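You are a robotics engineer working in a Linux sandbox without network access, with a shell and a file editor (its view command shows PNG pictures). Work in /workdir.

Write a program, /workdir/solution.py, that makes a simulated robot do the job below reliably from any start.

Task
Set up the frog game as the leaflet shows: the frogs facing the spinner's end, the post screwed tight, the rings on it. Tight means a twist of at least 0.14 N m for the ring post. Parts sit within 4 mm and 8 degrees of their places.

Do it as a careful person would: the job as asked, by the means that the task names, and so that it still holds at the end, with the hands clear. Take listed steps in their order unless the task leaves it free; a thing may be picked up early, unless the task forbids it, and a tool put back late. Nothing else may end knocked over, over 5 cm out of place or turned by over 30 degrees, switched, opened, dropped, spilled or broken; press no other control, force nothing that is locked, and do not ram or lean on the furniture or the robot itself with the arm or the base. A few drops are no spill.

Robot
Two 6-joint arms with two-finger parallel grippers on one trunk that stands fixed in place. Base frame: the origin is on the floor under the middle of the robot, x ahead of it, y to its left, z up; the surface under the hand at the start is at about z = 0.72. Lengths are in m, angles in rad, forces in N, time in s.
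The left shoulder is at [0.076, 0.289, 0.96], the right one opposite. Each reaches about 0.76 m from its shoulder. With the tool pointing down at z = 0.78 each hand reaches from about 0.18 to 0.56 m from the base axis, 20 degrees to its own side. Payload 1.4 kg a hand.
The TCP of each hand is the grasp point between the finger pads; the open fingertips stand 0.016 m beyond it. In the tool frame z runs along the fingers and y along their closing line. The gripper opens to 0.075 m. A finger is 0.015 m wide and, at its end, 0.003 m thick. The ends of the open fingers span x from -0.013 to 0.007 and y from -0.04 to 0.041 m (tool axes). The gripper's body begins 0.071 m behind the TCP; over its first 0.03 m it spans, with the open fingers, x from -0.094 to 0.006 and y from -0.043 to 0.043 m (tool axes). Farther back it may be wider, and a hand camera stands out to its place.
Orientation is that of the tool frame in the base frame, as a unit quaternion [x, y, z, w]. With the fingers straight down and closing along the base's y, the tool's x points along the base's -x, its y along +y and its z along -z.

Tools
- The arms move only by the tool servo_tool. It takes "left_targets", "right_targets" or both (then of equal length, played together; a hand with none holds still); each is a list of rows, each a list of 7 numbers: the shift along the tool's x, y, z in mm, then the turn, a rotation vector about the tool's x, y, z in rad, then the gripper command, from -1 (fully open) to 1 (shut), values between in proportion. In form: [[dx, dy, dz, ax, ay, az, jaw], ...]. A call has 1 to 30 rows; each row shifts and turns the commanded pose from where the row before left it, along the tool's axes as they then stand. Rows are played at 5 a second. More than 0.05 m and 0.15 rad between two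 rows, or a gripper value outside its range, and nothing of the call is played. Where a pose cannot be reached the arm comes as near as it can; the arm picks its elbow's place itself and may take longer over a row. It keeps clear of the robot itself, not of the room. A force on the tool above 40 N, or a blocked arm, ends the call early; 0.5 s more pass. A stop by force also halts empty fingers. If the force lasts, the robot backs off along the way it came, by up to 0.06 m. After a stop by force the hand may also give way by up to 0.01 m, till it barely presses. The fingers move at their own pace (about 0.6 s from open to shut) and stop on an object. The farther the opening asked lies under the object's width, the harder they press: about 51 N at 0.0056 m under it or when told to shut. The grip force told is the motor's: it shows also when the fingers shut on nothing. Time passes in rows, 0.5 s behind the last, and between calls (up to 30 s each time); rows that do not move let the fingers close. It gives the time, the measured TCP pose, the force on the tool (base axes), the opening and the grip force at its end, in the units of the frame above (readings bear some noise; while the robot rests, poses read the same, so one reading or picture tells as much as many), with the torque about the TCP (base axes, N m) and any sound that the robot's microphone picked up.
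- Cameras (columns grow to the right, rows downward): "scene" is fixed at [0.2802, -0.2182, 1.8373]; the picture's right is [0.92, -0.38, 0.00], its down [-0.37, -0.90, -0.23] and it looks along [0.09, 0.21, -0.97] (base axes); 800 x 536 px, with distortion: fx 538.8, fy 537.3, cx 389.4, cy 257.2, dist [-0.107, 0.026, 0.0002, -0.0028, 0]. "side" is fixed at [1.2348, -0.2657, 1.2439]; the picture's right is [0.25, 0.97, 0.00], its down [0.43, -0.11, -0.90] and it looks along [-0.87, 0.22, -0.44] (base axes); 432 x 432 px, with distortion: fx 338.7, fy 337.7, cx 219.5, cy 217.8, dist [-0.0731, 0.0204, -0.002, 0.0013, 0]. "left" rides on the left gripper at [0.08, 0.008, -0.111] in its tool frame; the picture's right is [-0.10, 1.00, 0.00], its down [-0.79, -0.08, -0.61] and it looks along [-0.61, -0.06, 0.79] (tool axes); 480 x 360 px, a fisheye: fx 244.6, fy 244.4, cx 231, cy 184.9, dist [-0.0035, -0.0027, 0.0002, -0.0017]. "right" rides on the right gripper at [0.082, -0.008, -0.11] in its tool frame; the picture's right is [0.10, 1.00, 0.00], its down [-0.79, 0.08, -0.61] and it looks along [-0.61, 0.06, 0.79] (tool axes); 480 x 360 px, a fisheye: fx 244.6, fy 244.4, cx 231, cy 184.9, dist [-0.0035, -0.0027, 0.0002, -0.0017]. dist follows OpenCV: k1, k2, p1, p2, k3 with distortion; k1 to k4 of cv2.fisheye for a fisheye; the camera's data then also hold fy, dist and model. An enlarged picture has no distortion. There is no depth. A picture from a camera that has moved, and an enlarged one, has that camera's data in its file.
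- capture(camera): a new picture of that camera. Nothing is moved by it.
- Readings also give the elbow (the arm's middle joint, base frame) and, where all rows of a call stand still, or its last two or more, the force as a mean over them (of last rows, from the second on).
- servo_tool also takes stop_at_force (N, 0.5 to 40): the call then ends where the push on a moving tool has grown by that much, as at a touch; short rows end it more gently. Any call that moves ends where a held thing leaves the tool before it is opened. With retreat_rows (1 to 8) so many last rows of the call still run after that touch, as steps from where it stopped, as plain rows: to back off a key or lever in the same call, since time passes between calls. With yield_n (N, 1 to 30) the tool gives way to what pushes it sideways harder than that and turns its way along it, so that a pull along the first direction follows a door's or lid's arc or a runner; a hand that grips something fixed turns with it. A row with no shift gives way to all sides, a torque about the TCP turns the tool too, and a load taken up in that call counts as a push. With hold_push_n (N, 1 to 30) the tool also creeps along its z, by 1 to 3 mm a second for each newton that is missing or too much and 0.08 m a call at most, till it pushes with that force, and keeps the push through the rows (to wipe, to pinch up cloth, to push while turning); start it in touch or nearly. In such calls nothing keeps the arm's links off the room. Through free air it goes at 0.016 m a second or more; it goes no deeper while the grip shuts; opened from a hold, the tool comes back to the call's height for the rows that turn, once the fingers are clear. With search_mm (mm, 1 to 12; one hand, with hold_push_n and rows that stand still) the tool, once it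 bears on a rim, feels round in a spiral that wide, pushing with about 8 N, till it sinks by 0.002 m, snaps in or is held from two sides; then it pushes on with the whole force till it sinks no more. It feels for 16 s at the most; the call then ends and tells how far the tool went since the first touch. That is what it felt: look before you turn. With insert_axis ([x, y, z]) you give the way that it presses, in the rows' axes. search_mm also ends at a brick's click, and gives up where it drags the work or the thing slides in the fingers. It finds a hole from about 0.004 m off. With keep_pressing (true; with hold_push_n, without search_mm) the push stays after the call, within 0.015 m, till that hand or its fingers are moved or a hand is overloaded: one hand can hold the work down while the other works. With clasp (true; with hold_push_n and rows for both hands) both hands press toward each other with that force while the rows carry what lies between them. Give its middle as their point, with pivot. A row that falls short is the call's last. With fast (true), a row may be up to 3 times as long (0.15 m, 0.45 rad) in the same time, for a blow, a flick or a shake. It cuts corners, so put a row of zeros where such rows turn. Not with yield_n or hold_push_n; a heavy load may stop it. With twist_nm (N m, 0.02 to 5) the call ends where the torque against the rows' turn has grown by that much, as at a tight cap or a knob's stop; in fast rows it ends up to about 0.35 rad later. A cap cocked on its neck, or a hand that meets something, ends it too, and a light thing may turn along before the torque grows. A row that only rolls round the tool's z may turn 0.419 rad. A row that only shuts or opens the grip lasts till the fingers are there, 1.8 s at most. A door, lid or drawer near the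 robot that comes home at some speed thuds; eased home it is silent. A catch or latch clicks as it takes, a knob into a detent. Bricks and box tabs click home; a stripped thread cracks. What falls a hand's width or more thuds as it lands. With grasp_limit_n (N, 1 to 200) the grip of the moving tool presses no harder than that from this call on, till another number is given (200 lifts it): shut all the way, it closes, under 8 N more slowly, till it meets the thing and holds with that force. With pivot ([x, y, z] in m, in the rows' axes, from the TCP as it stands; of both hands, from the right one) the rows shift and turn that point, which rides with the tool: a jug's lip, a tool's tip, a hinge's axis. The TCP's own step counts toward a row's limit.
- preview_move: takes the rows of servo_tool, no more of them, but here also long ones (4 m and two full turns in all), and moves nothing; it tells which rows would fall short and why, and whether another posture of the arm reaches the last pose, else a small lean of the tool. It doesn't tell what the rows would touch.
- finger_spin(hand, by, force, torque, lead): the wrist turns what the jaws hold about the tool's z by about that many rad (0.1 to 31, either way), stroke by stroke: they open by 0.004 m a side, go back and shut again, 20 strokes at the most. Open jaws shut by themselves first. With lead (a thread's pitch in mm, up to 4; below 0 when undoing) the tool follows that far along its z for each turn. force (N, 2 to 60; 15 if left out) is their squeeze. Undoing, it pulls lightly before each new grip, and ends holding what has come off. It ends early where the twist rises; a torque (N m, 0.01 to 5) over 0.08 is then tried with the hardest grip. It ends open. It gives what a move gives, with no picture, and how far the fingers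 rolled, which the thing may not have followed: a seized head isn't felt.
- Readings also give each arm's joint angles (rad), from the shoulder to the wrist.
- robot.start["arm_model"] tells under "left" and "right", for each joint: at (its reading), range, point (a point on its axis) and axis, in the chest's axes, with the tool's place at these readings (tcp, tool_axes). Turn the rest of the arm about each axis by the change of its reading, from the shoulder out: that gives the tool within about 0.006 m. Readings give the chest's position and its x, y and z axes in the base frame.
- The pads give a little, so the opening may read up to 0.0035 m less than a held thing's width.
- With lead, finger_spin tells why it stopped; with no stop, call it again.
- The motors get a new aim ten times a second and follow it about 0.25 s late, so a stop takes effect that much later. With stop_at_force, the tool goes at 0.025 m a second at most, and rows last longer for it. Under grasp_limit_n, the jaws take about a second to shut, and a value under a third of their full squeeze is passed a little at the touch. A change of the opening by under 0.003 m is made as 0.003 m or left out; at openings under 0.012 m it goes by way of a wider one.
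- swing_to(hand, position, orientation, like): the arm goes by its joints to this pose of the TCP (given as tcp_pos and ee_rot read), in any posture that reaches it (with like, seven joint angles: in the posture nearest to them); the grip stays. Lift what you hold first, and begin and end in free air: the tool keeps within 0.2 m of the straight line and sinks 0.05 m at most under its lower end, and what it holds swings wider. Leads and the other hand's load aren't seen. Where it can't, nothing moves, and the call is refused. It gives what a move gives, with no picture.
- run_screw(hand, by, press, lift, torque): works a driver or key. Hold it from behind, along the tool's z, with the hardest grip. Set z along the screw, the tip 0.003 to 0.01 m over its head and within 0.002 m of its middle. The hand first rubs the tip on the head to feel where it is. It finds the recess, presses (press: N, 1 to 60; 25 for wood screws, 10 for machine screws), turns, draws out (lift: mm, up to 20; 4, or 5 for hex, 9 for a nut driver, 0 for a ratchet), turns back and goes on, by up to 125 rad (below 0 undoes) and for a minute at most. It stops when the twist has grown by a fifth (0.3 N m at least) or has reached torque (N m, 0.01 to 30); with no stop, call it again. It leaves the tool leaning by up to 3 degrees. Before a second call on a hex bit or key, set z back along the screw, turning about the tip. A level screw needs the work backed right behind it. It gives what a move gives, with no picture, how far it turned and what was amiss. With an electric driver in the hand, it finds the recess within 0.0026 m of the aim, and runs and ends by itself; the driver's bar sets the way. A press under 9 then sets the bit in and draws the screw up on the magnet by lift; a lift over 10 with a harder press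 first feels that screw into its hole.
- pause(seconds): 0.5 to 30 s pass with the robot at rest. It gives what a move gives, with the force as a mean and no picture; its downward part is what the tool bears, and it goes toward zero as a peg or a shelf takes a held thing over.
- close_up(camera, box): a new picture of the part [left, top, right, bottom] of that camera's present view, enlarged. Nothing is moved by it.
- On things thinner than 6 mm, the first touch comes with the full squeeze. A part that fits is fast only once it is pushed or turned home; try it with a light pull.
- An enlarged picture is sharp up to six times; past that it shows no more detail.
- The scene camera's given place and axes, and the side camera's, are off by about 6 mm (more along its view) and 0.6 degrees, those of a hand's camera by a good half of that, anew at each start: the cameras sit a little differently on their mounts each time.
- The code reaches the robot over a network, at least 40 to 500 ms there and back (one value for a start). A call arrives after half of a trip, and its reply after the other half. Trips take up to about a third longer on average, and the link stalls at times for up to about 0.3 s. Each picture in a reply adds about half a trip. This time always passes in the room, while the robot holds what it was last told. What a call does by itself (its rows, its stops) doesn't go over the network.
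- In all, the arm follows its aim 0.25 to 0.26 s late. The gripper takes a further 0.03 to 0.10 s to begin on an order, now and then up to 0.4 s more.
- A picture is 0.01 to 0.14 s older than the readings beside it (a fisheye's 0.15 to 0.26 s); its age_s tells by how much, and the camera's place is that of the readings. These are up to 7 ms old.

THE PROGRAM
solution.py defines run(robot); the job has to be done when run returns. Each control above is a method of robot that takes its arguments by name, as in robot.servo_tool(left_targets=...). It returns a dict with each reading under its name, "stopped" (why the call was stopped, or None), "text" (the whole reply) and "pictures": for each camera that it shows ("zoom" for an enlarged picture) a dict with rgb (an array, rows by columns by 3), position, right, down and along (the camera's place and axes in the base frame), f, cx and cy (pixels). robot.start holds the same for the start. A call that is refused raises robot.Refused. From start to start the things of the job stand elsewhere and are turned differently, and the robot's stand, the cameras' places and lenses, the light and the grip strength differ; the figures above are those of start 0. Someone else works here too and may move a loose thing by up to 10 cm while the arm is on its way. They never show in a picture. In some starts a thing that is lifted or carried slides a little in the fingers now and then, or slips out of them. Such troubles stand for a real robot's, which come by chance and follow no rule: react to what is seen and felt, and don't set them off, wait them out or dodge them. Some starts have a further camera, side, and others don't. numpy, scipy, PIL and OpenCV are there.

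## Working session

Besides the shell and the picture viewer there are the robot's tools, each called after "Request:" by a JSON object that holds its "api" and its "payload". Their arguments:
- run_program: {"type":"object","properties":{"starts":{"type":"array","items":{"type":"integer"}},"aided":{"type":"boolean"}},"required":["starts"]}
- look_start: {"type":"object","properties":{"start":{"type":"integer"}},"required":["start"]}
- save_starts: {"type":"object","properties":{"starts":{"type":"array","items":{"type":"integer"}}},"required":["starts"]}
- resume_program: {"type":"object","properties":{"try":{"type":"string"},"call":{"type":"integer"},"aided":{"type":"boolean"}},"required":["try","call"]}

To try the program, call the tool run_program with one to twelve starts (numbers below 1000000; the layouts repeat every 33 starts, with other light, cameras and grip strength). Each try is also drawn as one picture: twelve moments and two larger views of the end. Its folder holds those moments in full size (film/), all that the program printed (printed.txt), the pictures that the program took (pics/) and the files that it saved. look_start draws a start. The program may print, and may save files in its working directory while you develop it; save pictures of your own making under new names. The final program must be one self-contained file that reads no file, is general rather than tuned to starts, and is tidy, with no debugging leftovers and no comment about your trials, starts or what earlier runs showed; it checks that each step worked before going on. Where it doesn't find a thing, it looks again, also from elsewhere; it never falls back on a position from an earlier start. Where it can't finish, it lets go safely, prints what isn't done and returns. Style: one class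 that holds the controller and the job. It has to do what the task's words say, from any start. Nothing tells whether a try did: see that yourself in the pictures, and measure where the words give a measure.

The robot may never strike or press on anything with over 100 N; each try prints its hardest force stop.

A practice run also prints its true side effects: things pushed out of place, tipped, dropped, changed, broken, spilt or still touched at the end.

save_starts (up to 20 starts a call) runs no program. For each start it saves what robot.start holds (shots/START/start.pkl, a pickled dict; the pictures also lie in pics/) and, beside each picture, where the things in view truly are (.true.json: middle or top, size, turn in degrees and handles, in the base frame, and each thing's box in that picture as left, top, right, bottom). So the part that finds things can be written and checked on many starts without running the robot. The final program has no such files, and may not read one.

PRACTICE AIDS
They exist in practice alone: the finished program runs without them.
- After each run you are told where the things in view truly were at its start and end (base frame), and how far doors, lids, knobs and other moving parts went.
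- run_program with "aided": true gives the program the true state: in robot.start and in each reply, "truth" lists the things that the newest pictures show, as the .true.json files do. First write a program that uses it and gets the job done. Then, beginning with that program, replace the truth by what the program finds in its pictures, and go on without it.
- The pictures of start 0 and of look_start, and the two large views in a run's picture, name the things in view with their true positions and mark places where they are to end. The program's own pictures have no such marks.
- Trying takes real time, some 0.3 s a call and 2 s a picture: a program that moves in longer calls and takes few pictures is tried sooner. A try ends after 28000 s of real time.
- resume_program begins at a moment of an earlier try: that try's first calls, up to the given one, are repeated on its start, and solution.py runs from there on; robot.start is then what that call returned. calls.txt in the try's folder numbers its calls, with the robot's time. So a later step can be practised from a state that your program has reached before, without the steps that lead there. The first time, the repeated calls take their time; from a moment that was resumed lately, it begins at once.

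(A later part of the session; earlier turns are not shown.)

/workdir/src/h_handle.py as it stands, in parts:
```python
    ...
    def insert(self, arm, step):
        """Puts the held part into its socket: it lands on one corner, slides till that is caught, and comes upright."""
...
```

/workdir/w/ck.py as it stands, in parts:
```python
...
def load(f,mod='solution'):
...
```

```bash
cd /workdir; python3 - <<'E'
import pickle,numpy as np,sys
sys.path.insert(0,'.')
np.set_printoptions(precision=3,suppress=True,linewidth=170)
L=pickle.load(open('runs/045_start3/log.pkl','rb'))
for e in L:
    r=e['reply']
    if 354<=e['n']<=360 or 402<=e['n']<=407:print(e['n'],e['call'],len(e['kw'].get('right_targets',[])),r.get('clock'),r.get('right_tcp_pos'),r.get('right_ee_rot'),r.get('right_gripper_width'),r.get('right_joint angles'),r.get('right_elbow'),r['text'].split('chest axes')[-1][60:400], [l for l in r['text'].split('\n') if 'reach' in l])
print(np.array([e for e in L if e['n']==357][0]['kw']['right_targets'])[:10])
for n in (352,361,365):print(pickle.load(open(f'runs/045_start3/v{n:04d}.pkl','rb'))['T'][:3,3])
E
ls runs/045*/film
```

```text
354 servo_tool 6 745.3 [0.3047, -0.1125, 0.748] [0.659, -0.603, -0.305, -0.329] 0.0462 [0.321, 0.508, 0.0, 2.56, -0.321, 0.703, -1.154] [0.201, -0.2531, 1.1909]  []
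355 servo_tool 1 746.8 [0.3058, -0.1116, 0.7477] [0.66, -0.602, -0.306, -0.329] 0.029 [0.321, 0.511, 0.0, 2.553, -0.316, 0.703, -1.157] [0.2019, -0.2528, 1.1901]  []
356 servo_tool 9 749.2 [0.306, -0.1143, 0.8071] [0.659, -0.605, -0.305, -0.327] 0.029 [0.314, 0.237, 0.0, 2.529, -0.01, 0.703, -1.161] [0.138, -0.275, 1.217]  []
357 servo_tool 23 753.2 [0.4006, -0.0177, 0.9087] [-0.377, 0.884, 0.095, 0.26] 0.0 [0.691, 0.347, 0.0, 1.756, 0.478, 1.539, -0.106] [0.1449, -0.23, 1.2079] d in row 8 (right hand): the held thing left the tool; the commanded pose is now the measured one []
358 swing_to 0 754.1 [0.4013, -0.0202, 0.9087] [-0.377, 0.885, 0.093, 0.258] 0.0 [0.684, 0.347, 0.0, 1.752, 0.485, 1.538, -0.11] [0.1449, -0.23, 1.2079]  []
359 pause 0 755.7 [0.4013, -0.0202, 0.9087] [-0.377, 0.885, 0.093, 0.258] 0.0 [0.684, 0.347, 0.0, 1.752, 0.485, 1.538, -0.11] [0.1449, -0.23, 1.2079]  []
360 servo_tool 10 758.9 [0.3908, -0.0351, 0.9161] [-0.704, 0.709, 0.023, 0.028] 0.0 [0.733, 0.688, 0.0, 1.143, 1.257, 1.524, -0.829] [0.2, -0.1741, 1.1642]  []
402 servo_tool 0 851.9 [0.1354, -0.5474, 1.0236] [0.544, 0.821, -0.1, 0.142] 0.0 [-1.274, -0.19, 0.0, 1.822, 1.164, 1.545, -0.099] [0.051, -0.271, 1.219]  []
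403 servo_tool 27 857.5 [0.2047, -0.1074, 0.8318] [-0.659, 0.735, -0.099, -0.128] 0.0461 [1.065, 0.49, 0.0, 1.943, 1.016, 1.672, -0.382] [0.1301, -0.1738, 1.1929] so far: 1
stopped in row 24 (right hand): the arm was blocked (arm near the robot's body); the commanded pose is now the measured one []
404 swing_to 0 858.4 [0.2232, -0.0846, 0.8331] [-0.659, 0.736, -0.096, -0.124] 0.0461 [1.049, 0.571, 0.0, 1.799, 1.07, 1.676, -0.396] [0.1411, -0.1591, 1.1819] so far: 1 []
405 pause 0 860.0 [0.2231, -0.0844, 0.8331] [-0.659, 0.736, -0.096, -0.124] 0.0461 [1.049, 0.571, 0.0, 1.799, 1.07, 1.676, -0.396] [0.1411, -0.1591, 1.1819] so far: 1 []
406 servo_tool 7 865.9 [0.2065, -0.105, 0.8176] [-0.661, 0.734, -0.098, -0.121] 0.0461 [1.066, 0.52, 0.0, 1.957, 0.96, 1.677, -0.386] [0.133, -0.167, 1.1891] so far: 1 ["right hand out of reach, approached as far as the arm can: row 3 (row 3: the arm would meet the robot's body; short by 0.004 m and 0.0 rad)"]
407 swing_to 0 866.8 [0.2257, -0.0815, 0.8193] [-0.662, 0.734, -0.096, -0.119] 0.0461 [1.051, 0.606, 0.0, 1.803, 1.023, 1.679, -0.4] [0.145, -0.152, 1.1773] so far: 1 []
[[  0.179  -6.747   5.47   -0.001   0.066   0.068   1.   ]
 [-10.058 -17.598   2.685   0.037   0.085   0.091   1.   ]
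 [-15.454 -15.088   1.362   0.054   0.076   0.091   1.   ]
 [-19.958 -11.497  -0.36    0.068   0.062   0.092   1.   ]
 [-23.248  -7.2    -2.407   0.079   0.046   0.093   1.   ]
 [-25.181  -2.655  -4.672   0.085   0.028   0.094   1.   ]
 [-25.806   1.687  -7.029   0.088   0.01    0.095   1.   ]
 [-25.346   5.463  -9.352   0.087  -0.008   0.096   1.   ]
 [-24.126   8.456 -11.539   0.082  -0.024   0.097   1.   ]
 [-22.47   10.587 -13.504   0.075  -0.038   0.099   1.   ]]
[ 0.315 -0.117  0.72 ]
[ 0.403 -0.04   0.721]
[ 0.404 -0.038  0.719]
00_685s.png
01_721s.png
02_721s.png
03_759s.png
04_759s.png
05_799s.png
06_799s.png
07_842s.png
08_842s.png
09_887s.png
10_887s.png
11_893s.png
```

View /workdir/runs/045_start3/film.png

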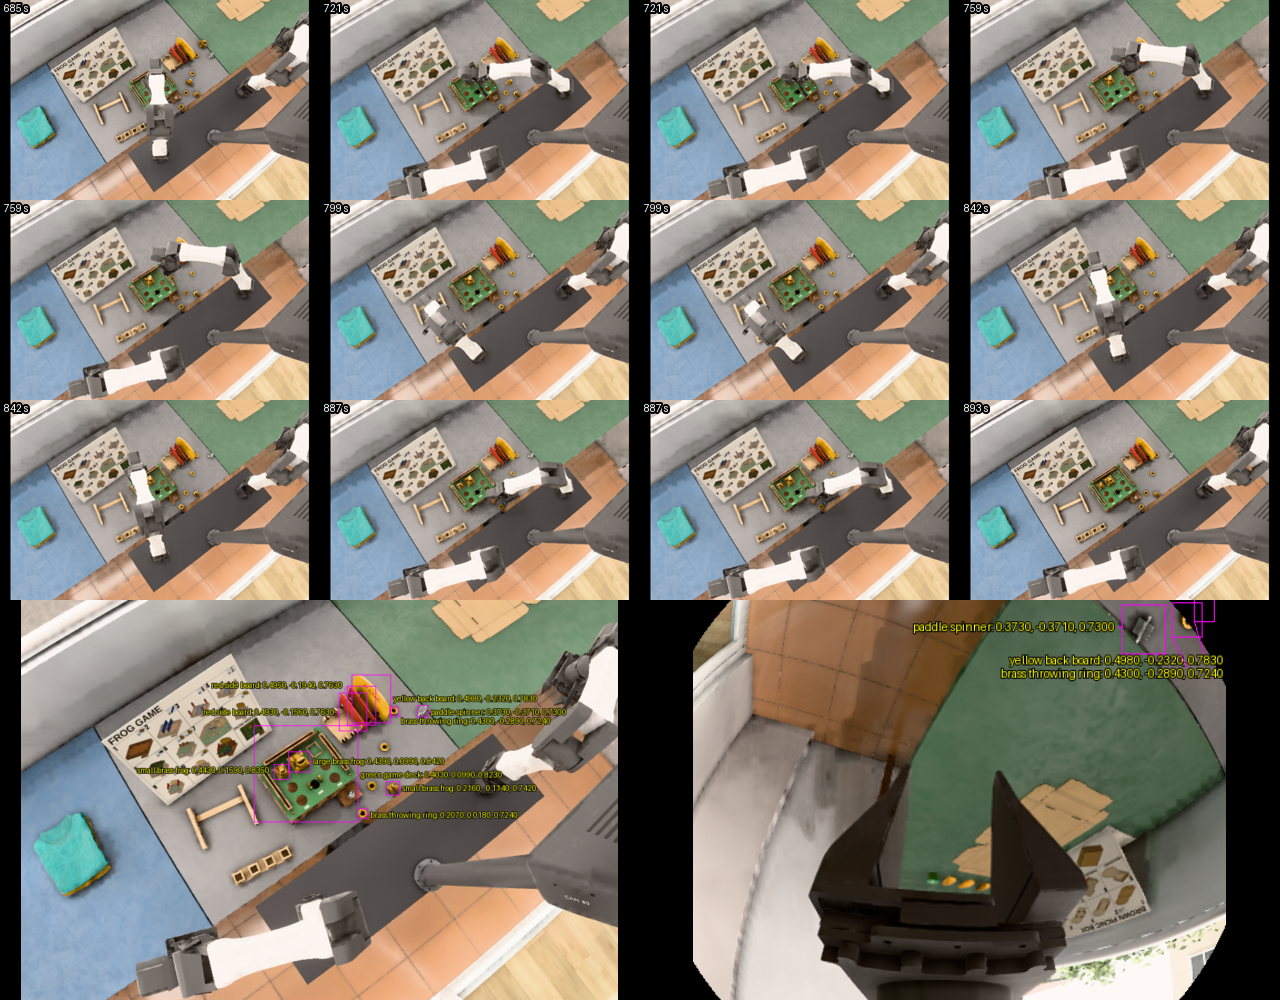

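```bash
cd /workdir && wc -l src/*.py && cat src/d_arm.py src/f_control.py
```

```text
   261 src/a_geom.py
   166 src/b_parts.py
   278 src/c_vision.py
   100 src/d_arm.py
   217 src/e_kinds.py
   225 src/f_control.py
   333 src/g_look.py
   520 src/h_handle.py
   185 src/i_job.py
  2285 total
# ---------------------------------------------------------------- arms

HANDS = ('left', 'right')
SIDE = {'left': 1.0, 'right': -1.0}
DOWN = np.diag([-1.0, 1.0, -1.0])
SHOULDER_OUT, UPPER_ARM, FOREARM, WRIST_DROP = 0.02, 0.264, np.array([0.245, 0.06]), 0.074
WRIST_TO_TCP = np.array([0.044, 0.0, 0.1663])
JOINT_LOW = np.array([-2.58, -1.535, 0.035, -1.535, -1.535, -2.059])
JOINT_HIGH = np.array([2.58, 2.059, 3.054, 1.535, 1.535, 2.059])
PLAY = np.array([4.8, 7.0, 4.5, 3.2, 3.5, 3.0]) * 1e-3     # how far a joint trails its command
BACKLASH = np.array([1.8, 0, 0, 0, 0, 0]) * 1e-3           # the part of that which its reading does not show
STIFFNESS = np.array([80.0, 80.0, 80.0, 10.0, 10.0, 10.0])  # N m per rad
SIGHTING = np.repeat((1.0 * MM, 0.25 * DEG), 3)             # how well a look at the tray tells the tool's pose
OPEN, EMPTY = 75 * MM, 2 * MM


def arm_base(hand):
    return np.array([0.06, 0.3 * SIDE[hand], 0.96])


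def trunk_shape():
    """The room round the robot's trunk and shoulders that a hand has to keep out of."""
    return shape([box((0, 170), (-460, 460), (0, 868), 'black', edges=False)]
                 + [rod((60, y, 0), (60, y, 1020), 68, 'black') for y in (-300, 300)])


def joints_read(reply, hand):
    """The six joint angles of a reply, counted the same way round for both arms."""
    q, s = reply[hand + '_joint angles'], SIDE[hand]
    return np.array([-s * q[0], q[1], q[3], q[4], s * (q[5] - np.pi / 2), s * q[6]])


def arm_chain(hand, q):
    """The tool's pose for joint angles q, and a point on each joint's axis with that axis."""
    R = turn(Z * q[0])
    across = R[:, 1]
    shoulder = arm_base(hand) + SHOULDER_OUT * R[:, 0]
    elbow = shoulder + R @ turn(Y * q[1]) @ (Z * UPPER_ARM)
    bend = elbow + R @ turn(Y * (q[1] + q[2] - np.pi / 2)) @ [FOREARM[0], 0, FOREARM[1]]
    R = R @ turn(Y * (q[1] + q[2] + q[3] - np.pi))
    wrist = bend - WRIST_DROP * R[:, 2]
    rolled = R @ turn(X * q[4]) @ turn(Z * q[5])
    axes = rolled @ DOWN
    return (pose(wrist + axes @ WRIST_TO_TCP, axes), np.array([arm_base(hand), shoulder, elbow, bend, wrist, wrist]),
            np.array([Z, across, across, across, R[:, 0], rolled[:, 2]]))


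def arm_joints(hand, T, offsets=np.zeros(6)):
    """Joint readings for tool poses (one or a stack), and the room left before a limit: about rad, below 0 if none."""
    wrist = T[..., :3, 3] - T[..., :3, :3] @ WRIST_TO_TCP - arm_base(hand)
    swing = np.arctan2(wrist[..., 1], wrist[..., 0])
    c, s = np.cos(swing)[..., None], np.sin(swing)[..., None]
    R = T[..., :3, :3] @ DOWN
    row0, row1, row2 = c * R[..., 0, :] + s * R[..., 1, :], c * R[..., 1, :] - s * R[..., 0, :], R[..., 2, :]
    pitch = np.arctan2(row0[..., 2], row2[..., 2])
    lean, roll = -np.arcsin(np.clip(row1[..., 2], -1, 1)), np.arctan2(row1[..., 0], row1[..., 1])
    out = np.hypot(wrist[..., 0], wrist[..., 1]) - SHOULDER_OUT + WRIST_DROP * np.sin(pitch)
    up = wrist[..., 2] + WRIST_DROP * np.cos(pitch)
    span, fore = np.hypot(out, up), np.linalg.norm(FOREARM)
    fold = np.arccos(np.clip((span ** 2 - UPPER_ARM ** 2 - fore ** 2) / (2 * UPPER_ARM * fore), -1, 1))
    lift = np.arctan2(out, up) - np.arctan2(fore * np.sin(fold), UPPER_ARM + fore * np.cos(fold))
    elbow = fold + np.arctan2(FOREARM[1], FOREARM[0])
    q = np.stack([swing, lift, elbow, pitch + np.pi - lift - elbow, lean, roll], -1)
    room = np.minimum(np.minimum(q - JOINT_LOW, JOINT_HIGH - q) - np.abs(offsets), 2).min(-1)
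    bent = np.minimum((UPPER_ARM + fore - span) * 12, (fold - offsets[2] - 0.2) * 0.4)
    return q - offsets, np.minimum(room, bent)


def arm_slopes(hand, q, point):
    """How a point that rides on the tool shifts, and how the tool turns, with each joint (base axes)."""
    _, places, axes = arm_chain(hand, q)
    return np.r_[np.cross(axes, point - places).T, axes.T]


def error_slopes(hand, q):
    """How the tool's pose changes, in units of SIGHTING, with the joints' offsets and the base's shift and tilt."""
    point = arm_chain(hand, q)[0][:3, 3]
    tilts = np.r_[np.cross([X, Y], point - arm_base(hand)).T, np.eye(3, 2)]
    return np.c_[arm_slopes(hand, q, point), np.eye(6, 3), tilts] / SIGHTING[:, None]


def pose_read(reply, hand):
    return pose(reply[hand + '_tcp_pos'], Rotation.from_quat(reply[hand + '_ee_rot']).as_matrix())


def row_length(A, B):
    """The way from A to B in longest rows."""
    step = gap(A, B)
    return max(np.linalg.norm(step[:3]) / 0.044, np.linalg.norm(step[3:]) / 0.135)


def paced(total):
    """Where rows end along a way of total length: a soft start, at most 1 a row and a very soft end."""
    for count in itertools.count(2):
        k = np.arange(count)
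        steps = np.minimum(np.minimum(1, 0.6 * (k + 1)), 0.06 * 3.0 ** k[::-1])
        if steps.sum() >= total:
            return np.cumsum(steps) * total / steps.sum()


class FrogGame:
    """The controller and the job."""

    def __init__(self, robot):
        self.robot = robot
        self.kinds = make_kinds()
        self.lenses = robot.start['pictures']
        self.scene = camera_told(self.lenses['scene'])
        self.arms = [self.make_arm(hand) for hand in HANDS]
        self.things = []
        self.plate = relief(trunk_shape(), np.eye(4))
        self.read(robot.start)
        for arm in self.arms:
            self.resync(arm)

    # ------------------------------------------------------------ the arms

    def make_arm(self, hand):
        told = pose_read(self.robot.start, hand)
        return Record(hand=hand, offsets=np.zeros(6), base=np.eye(4), bias=np.zeros(6), opening=OPEN, held=None,
                      slack=np.zeros(6), load=np.zeros(6),
                      mount=inverse(told) @ camera_told(self.lenses[hand]), mount_support=0.0,
                      body=hand_points(hand), parked=False)

    def read(self, reply):
        self.reply = reply
        for arm in self.arms:
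            if arm.hand + '_tcp_pos' in reply:
                arm.q = ((joints_read(reply, arm.hand) + arm_joints(arm.hand, pose_read(reply, arm.hand))[0]) / 2
                         - BACKLASH * np.clip((arm.slack + arm.load) / PLAY, -1, 1))
                arm.width, arm.twist = reply[arm.hand + '_gripper_width'], reply[arm.hand + '_moment'][2]
        return reply

    def resync(self, arm):
        """Takes the arm's command to stand where the arm is."""
        arm.aim, arm.slack, arm.load, arm.push = arm.q, np.zeros(6), np.zeros(6), np.zeros(6)
        arm.command = arm_chain(arm.hand, arm.q + arm.bias)[0]

    def tool(self, arm, q=None):
        """The true pose of the tool, as far as the arm is calibrated."""
        return arm.base @ arm_chain(arm.hand, (arm.q if q is None else q) + arm.offsets)[0]

    def joints(self, arm, T):
        return arm_joints(arm.hand, inverse(arm.base) @ T, arm.offsets)

    def rows(self, arm, aims, loads, openings):
        """Rows that take the joints through aims, leading by their friction and by the loads they are to bear."""
        rows = []
        for q, load, opening in zip(aims, loads, openings):
            arm.slack = np.clip(arm.slack + 10 * (q + load - arm.aim - arm.load), -PLAY, PLAY)
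            command = arm_chain(arm.hand, q + arm.bias + arm.slack + load)[0]
            start, count = arm.command, max(1, int(np.ceil(row_length(arm.command, command) / 1.1)))
            for k in range(count):
                step = gap(arm.command, blend(start, command, (k + 1) / count))
                arm.command = nudge(arm.command, step)
                rows.append([float(v) for v in (*step[:3] / MM, *step[3:], np.clip(1 - 2 * opening / OPEN, -1, 1))])
            arm.aim, arm.load, arm.opening = q, load, opening
        return rows

    def play(self, arm, aims, loads=None, openings=None):
        loads = np.zeros((len(aims), 6)) if loads is None else loads
        openings = np.broadcast_to(arm.opening if openings is None else openings, len(aims))
        self.send(arm, self.rows(arm, aims, loads, openings))

    def send(self, arm, rows):
        arm.parked = False
        for first in range(0, len(rows), 30):
            reply = self.read(self.robot.servo_tool(**{arm.hand + '_targets': rows[first:first + 30]}))
            if reply['stopped'] or 'out of reach' in reply['text']:
                outward = unit((self.tool(arm)[:3, 3] - arm_base(arm.hand)) * (1, 1, 0))
                self.anchor(arm, 0.03 * outward * ("robot's body" in reply['text']))
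                raise RuntimeError(f"the {arm.hand} arm was stopped: {reply['stopped'] or 'out of reach'}")
        if self.slipped(arm):
            raise RuntimeError(f'the {arm.held.kind.name} has slipped')

    def anchor(self, arm, step):
        """Commands an arm outright to where it is, or to a step from there, so that its command is known again."""
        self.resync(arm)
        goal = pose(step) @ arm.command
        with contextlib.suppress(self.robot.Refused):
            self.read(self.robot.swing_to(hand=arm.hand, position=goal[:3, 3].tolist(),
                                          orientation=Rotation.from_matrix(goal[:3, :3]).as_quat().tolist(),
                                          like=list(self.reply[arm.hand + '_joint angles'])))
            arm.aim, arm.command = arm.q, goal

    def slipped(self, arm):
        return arm.held is not None and arm.opening == 0 and arm.width < arm.least_width

    def learn(self, arm):
        """After a move through free air: puts what the joints missed down to their load, unless it is too much."""
        off = (self.tool(arm) - self.tool(arm, arm.aim))[:3, 3]
        if off[2] > 0.015 or np.linalg.norm(off) > 0.028:
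            self.anchor(arm, np.maximum(0.025 * unit(off), (-1, -1, 0.01)))
            raise RuntimeError(f'the {arm.hand} hand has met something')
        miss = arm.aim - arm.q
        bias = np.clip(arm.bias + miss - 0.7 * np.clip(miss, -0.005, 0.005), -0.06, 0.06)
        arm.slack = np.clip(arm.slack + miss - (bias - arm.bias), -PLAY, PLAY)
        arm.aim, arm.bias = arm.q, bias

    def follow(self, arm, path, speed=1.0, opening=None, free=True):
        """Moves along a path of joint angles from the present aim on; speed is in longest rows, for all or each."""
        path = np.array([arm.aim, *path])
        tools = [arm_chain(arm.hand, q)[0] for q in path]
        way = np.cumsum(np.r_[0, np.array([row_length(a, b) + 1e-9 for a, b in zip(tools, tools[1:])]) / speed])
        ends = paced(way[-1])
        self.play(arm, np.array([np.interp(ends, way, column) for column in path.T]).T, openings=opening)
        if free:
            self.learn(arm)

    def line(self, arm, *goals):
        """The joint path along straight lines through tool poses."""
        tools, start = [], self.tool(arm, arm.aim)
        for goal in goals:
            count = int(3 * row_length(start, goal)) + 1
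            tools += [pose(start[:3, 3] + (goal - start)[:3, 3] * share, blend(start, goal, share)[:3, :3])
                      for share in np.arange(1, count + 1) / count]
            start = goal
        path, room = self.joints(arm, np.array(tools))
        if room.min() < -0.04:
            raise RuntimeError(f'the {arm.hand} arm cannot reach along its way')
        return path

    def glide(self, arm, *goals, **how):
        self.follow(arm, self.line(arm, *goals), **how)

    def settle(self, arm, goal, within):
        """Brings the tool to a pose in free air, to within so many metres."""
        for _ in range(4):
            miss = gap(self.tool(arm), goal)
            if np.linalg.norm(miss[:3]) + 0.04 * np.linalg.norm(miss[3:]) < within:
                return
            self.glide(arm, goal, speed=0.5)

    def jaws(self, arm, opening):
        arm.opening = opening
        self.send(arm, [[0.0] * 6 + [float(1 - 2 * opening / OPEN)]])

    def press(self, arm, *stages):
        """Takes the held part through stages: a pose, the wrench that it is to exert there, and a count of rows."""
        aims, loads = [], []
        start, back = self.tool(arm, arm.aim) @ arm.grip, inverse(arm.grip)
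        for goal, push, count in stages:
            push = np.kron(np.eye(2), goal[:3, :3]) @ push
            for share in np.arange(1, count + 1) / count:
                T = blend(start, goal, share)
                aims.append(self.joints(arm, T @ back)[0])
                slopes = arm_slopes(arm.hand, aims[-1] + arm.offsets, apply(inverse(arm.base), T[:3, 3]))
                loads.append(slopes.T @ (arm.push + share * (push - arm.push)) / STIFFNESS)
            start, arm.push = goal, push
        self.play(arm, aims, loads)

    def give(self, arm, tool, point):
        """How far a point that rides on the tool yields for each newton (base axes)."""
        slopes = arm_slopes(arm.hand, self.joints(arm, tool)[0] + arm.offsets, apply(inverse(arm.base), point))[:3]
        return slopes / STIFFNESS @ slopes.T

    def relax(self, arm, opening=None):
        """Takes all push off the arm where it stands, and then sets its jaws."""
        arm.aim, arm.slack, arm.load, arm.push = arm.q, np.zeros(6), np.zeros(6), np.zeros(6)
        self.play(arm, [arm.q] * 2, openings=[arm.opening, arm.opening if opening is None else opening])

    def maps(self, without=(), more=()):
        """Height maps of all that stands or last stood on the table, of the robot's own trunk and of more reliefs."""
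        for thing in self.standing(without):
            if thing.relief is None or np.abs(gap(thing.relief[0], thing.T)).max() > 0.001:
                thing.relief = thing.T, relief(thing.kind.model, thing.T)
        last_seen = [thing for thing in self.missing() if thing.relief]
        return height_maps([self.plate, *more] + [thing.relief[1] for thing in self.standing(without) + last_seen])

    def clearance(self, arm, tools, maps, openings=None, load=None):
        """The least room under the hand at each tool pose, for each berth; load are more points that ride along."""
        openings = np.broadcast_to(arm.opening if openings is None else openings, len(tools))
        points, margin = arm.body.points + arm.body.opening * openings[:, None, None], arm.body.margin
        if load is not None:
            points = np.concatenate([points, np.broadcast_to(load, (len(tools), *load.shape))], 1)
            margin = np.r_[margin, np.zeros(len(load))]
        return (headroom(maps, points @ tools[:, :3, :3].transpose(0, 2, 1) + tools[:, None, :3, 3]) - margin).min(-1)

    def travel(self, arm, goal, opening=None):
        """Takes the tool to a far pose: up out of the things, over them by the joints, and down."""
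        maps = self.maps()
        load = apply(arm.grip, arm.held.kind.skin) if arm.held else None
        widest = max(arm.opening, opening or 0)

        def room_along(path):
            return self.clearance(arm, np.array([self.tool(arm, q) for q in path]), maps, widest, load)[2]

        def ascent(T):
            path, room = self.joints(arm, np.array([shift(z=z) @ T for z in np.arange(0, 0.2, 0.008)]))
            done = (room_along(path) > 0.015) | (np.r_[room[1:], -1] < min(room[0], 0.03))
            return path[:np.argmax(done) + 1]

        def detours(q):
            """Free ways to stay at q, or to lift or unfold the arm from there."""
            low, high = np.minimum(JOINT_LOW + (0, 0.1, 0.45, 0, 0, 0), q), np.maximum(JOINT_HIGH - 0.1, q)
            ways = [np.linspace(q, np.clip(q + count * np.array(step), low, high), count + 1) for count in (2, 4, 8, 14)
                    for step in ((0, -0.035, 0, 0.035, 0, 0), (0, 0, -0.04, 0.04, 0, 0))]
            return [q[None]] + [way for way in ways for room in [room_along(way)] if room.min() >= min(room[0], 0.012)]

        up, down = ascent(self.tool(arm, arm.aim)), ascent(goal)[::-1]
        count = int(np.abs(down[0] - up[-1]).max() / 0.04) + 4
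        wanted = np.minimum(0.012 + 0.012 * np.minimum(np.arange(count), np.arange(count)[::-1]), 0.03)
        best, path = -np.inf, None
        for start, end in sorted(itertools.product(detours(up[-1]), detours(down[0])), key=lambda ends: sum(map(len, ends))):
            over = np.linspace(start[-1], end[-1], count)
            spare = (room_along(over) - wanted).min()
            if spare > best:
                best, path = spare, np.concatenate([up, start, over, end[::-1], down])
            if spare >= 0:
                break
        if best < 0: self.note('tight way', spare=best / MM)
        self.follow(arm, path, np.interp(room_along(path), (0.005, 0.03), (0.4, 1.0)), opening)

    def park(self, arm):
        if not arm.parked:
            side = SIDE[arm.hand]
            self.travel(arm, pose((0.15, 0.53 * side, 1.02), turn(Z * side * 1.2) @ turn(-Y * 0.3) @ DOWN))
            arm.parked = True

    def take_over(self, arm):
        """Makes way for an arm."""
        for other in self.arms:
            if other is not arm:
                self.park(other)
```

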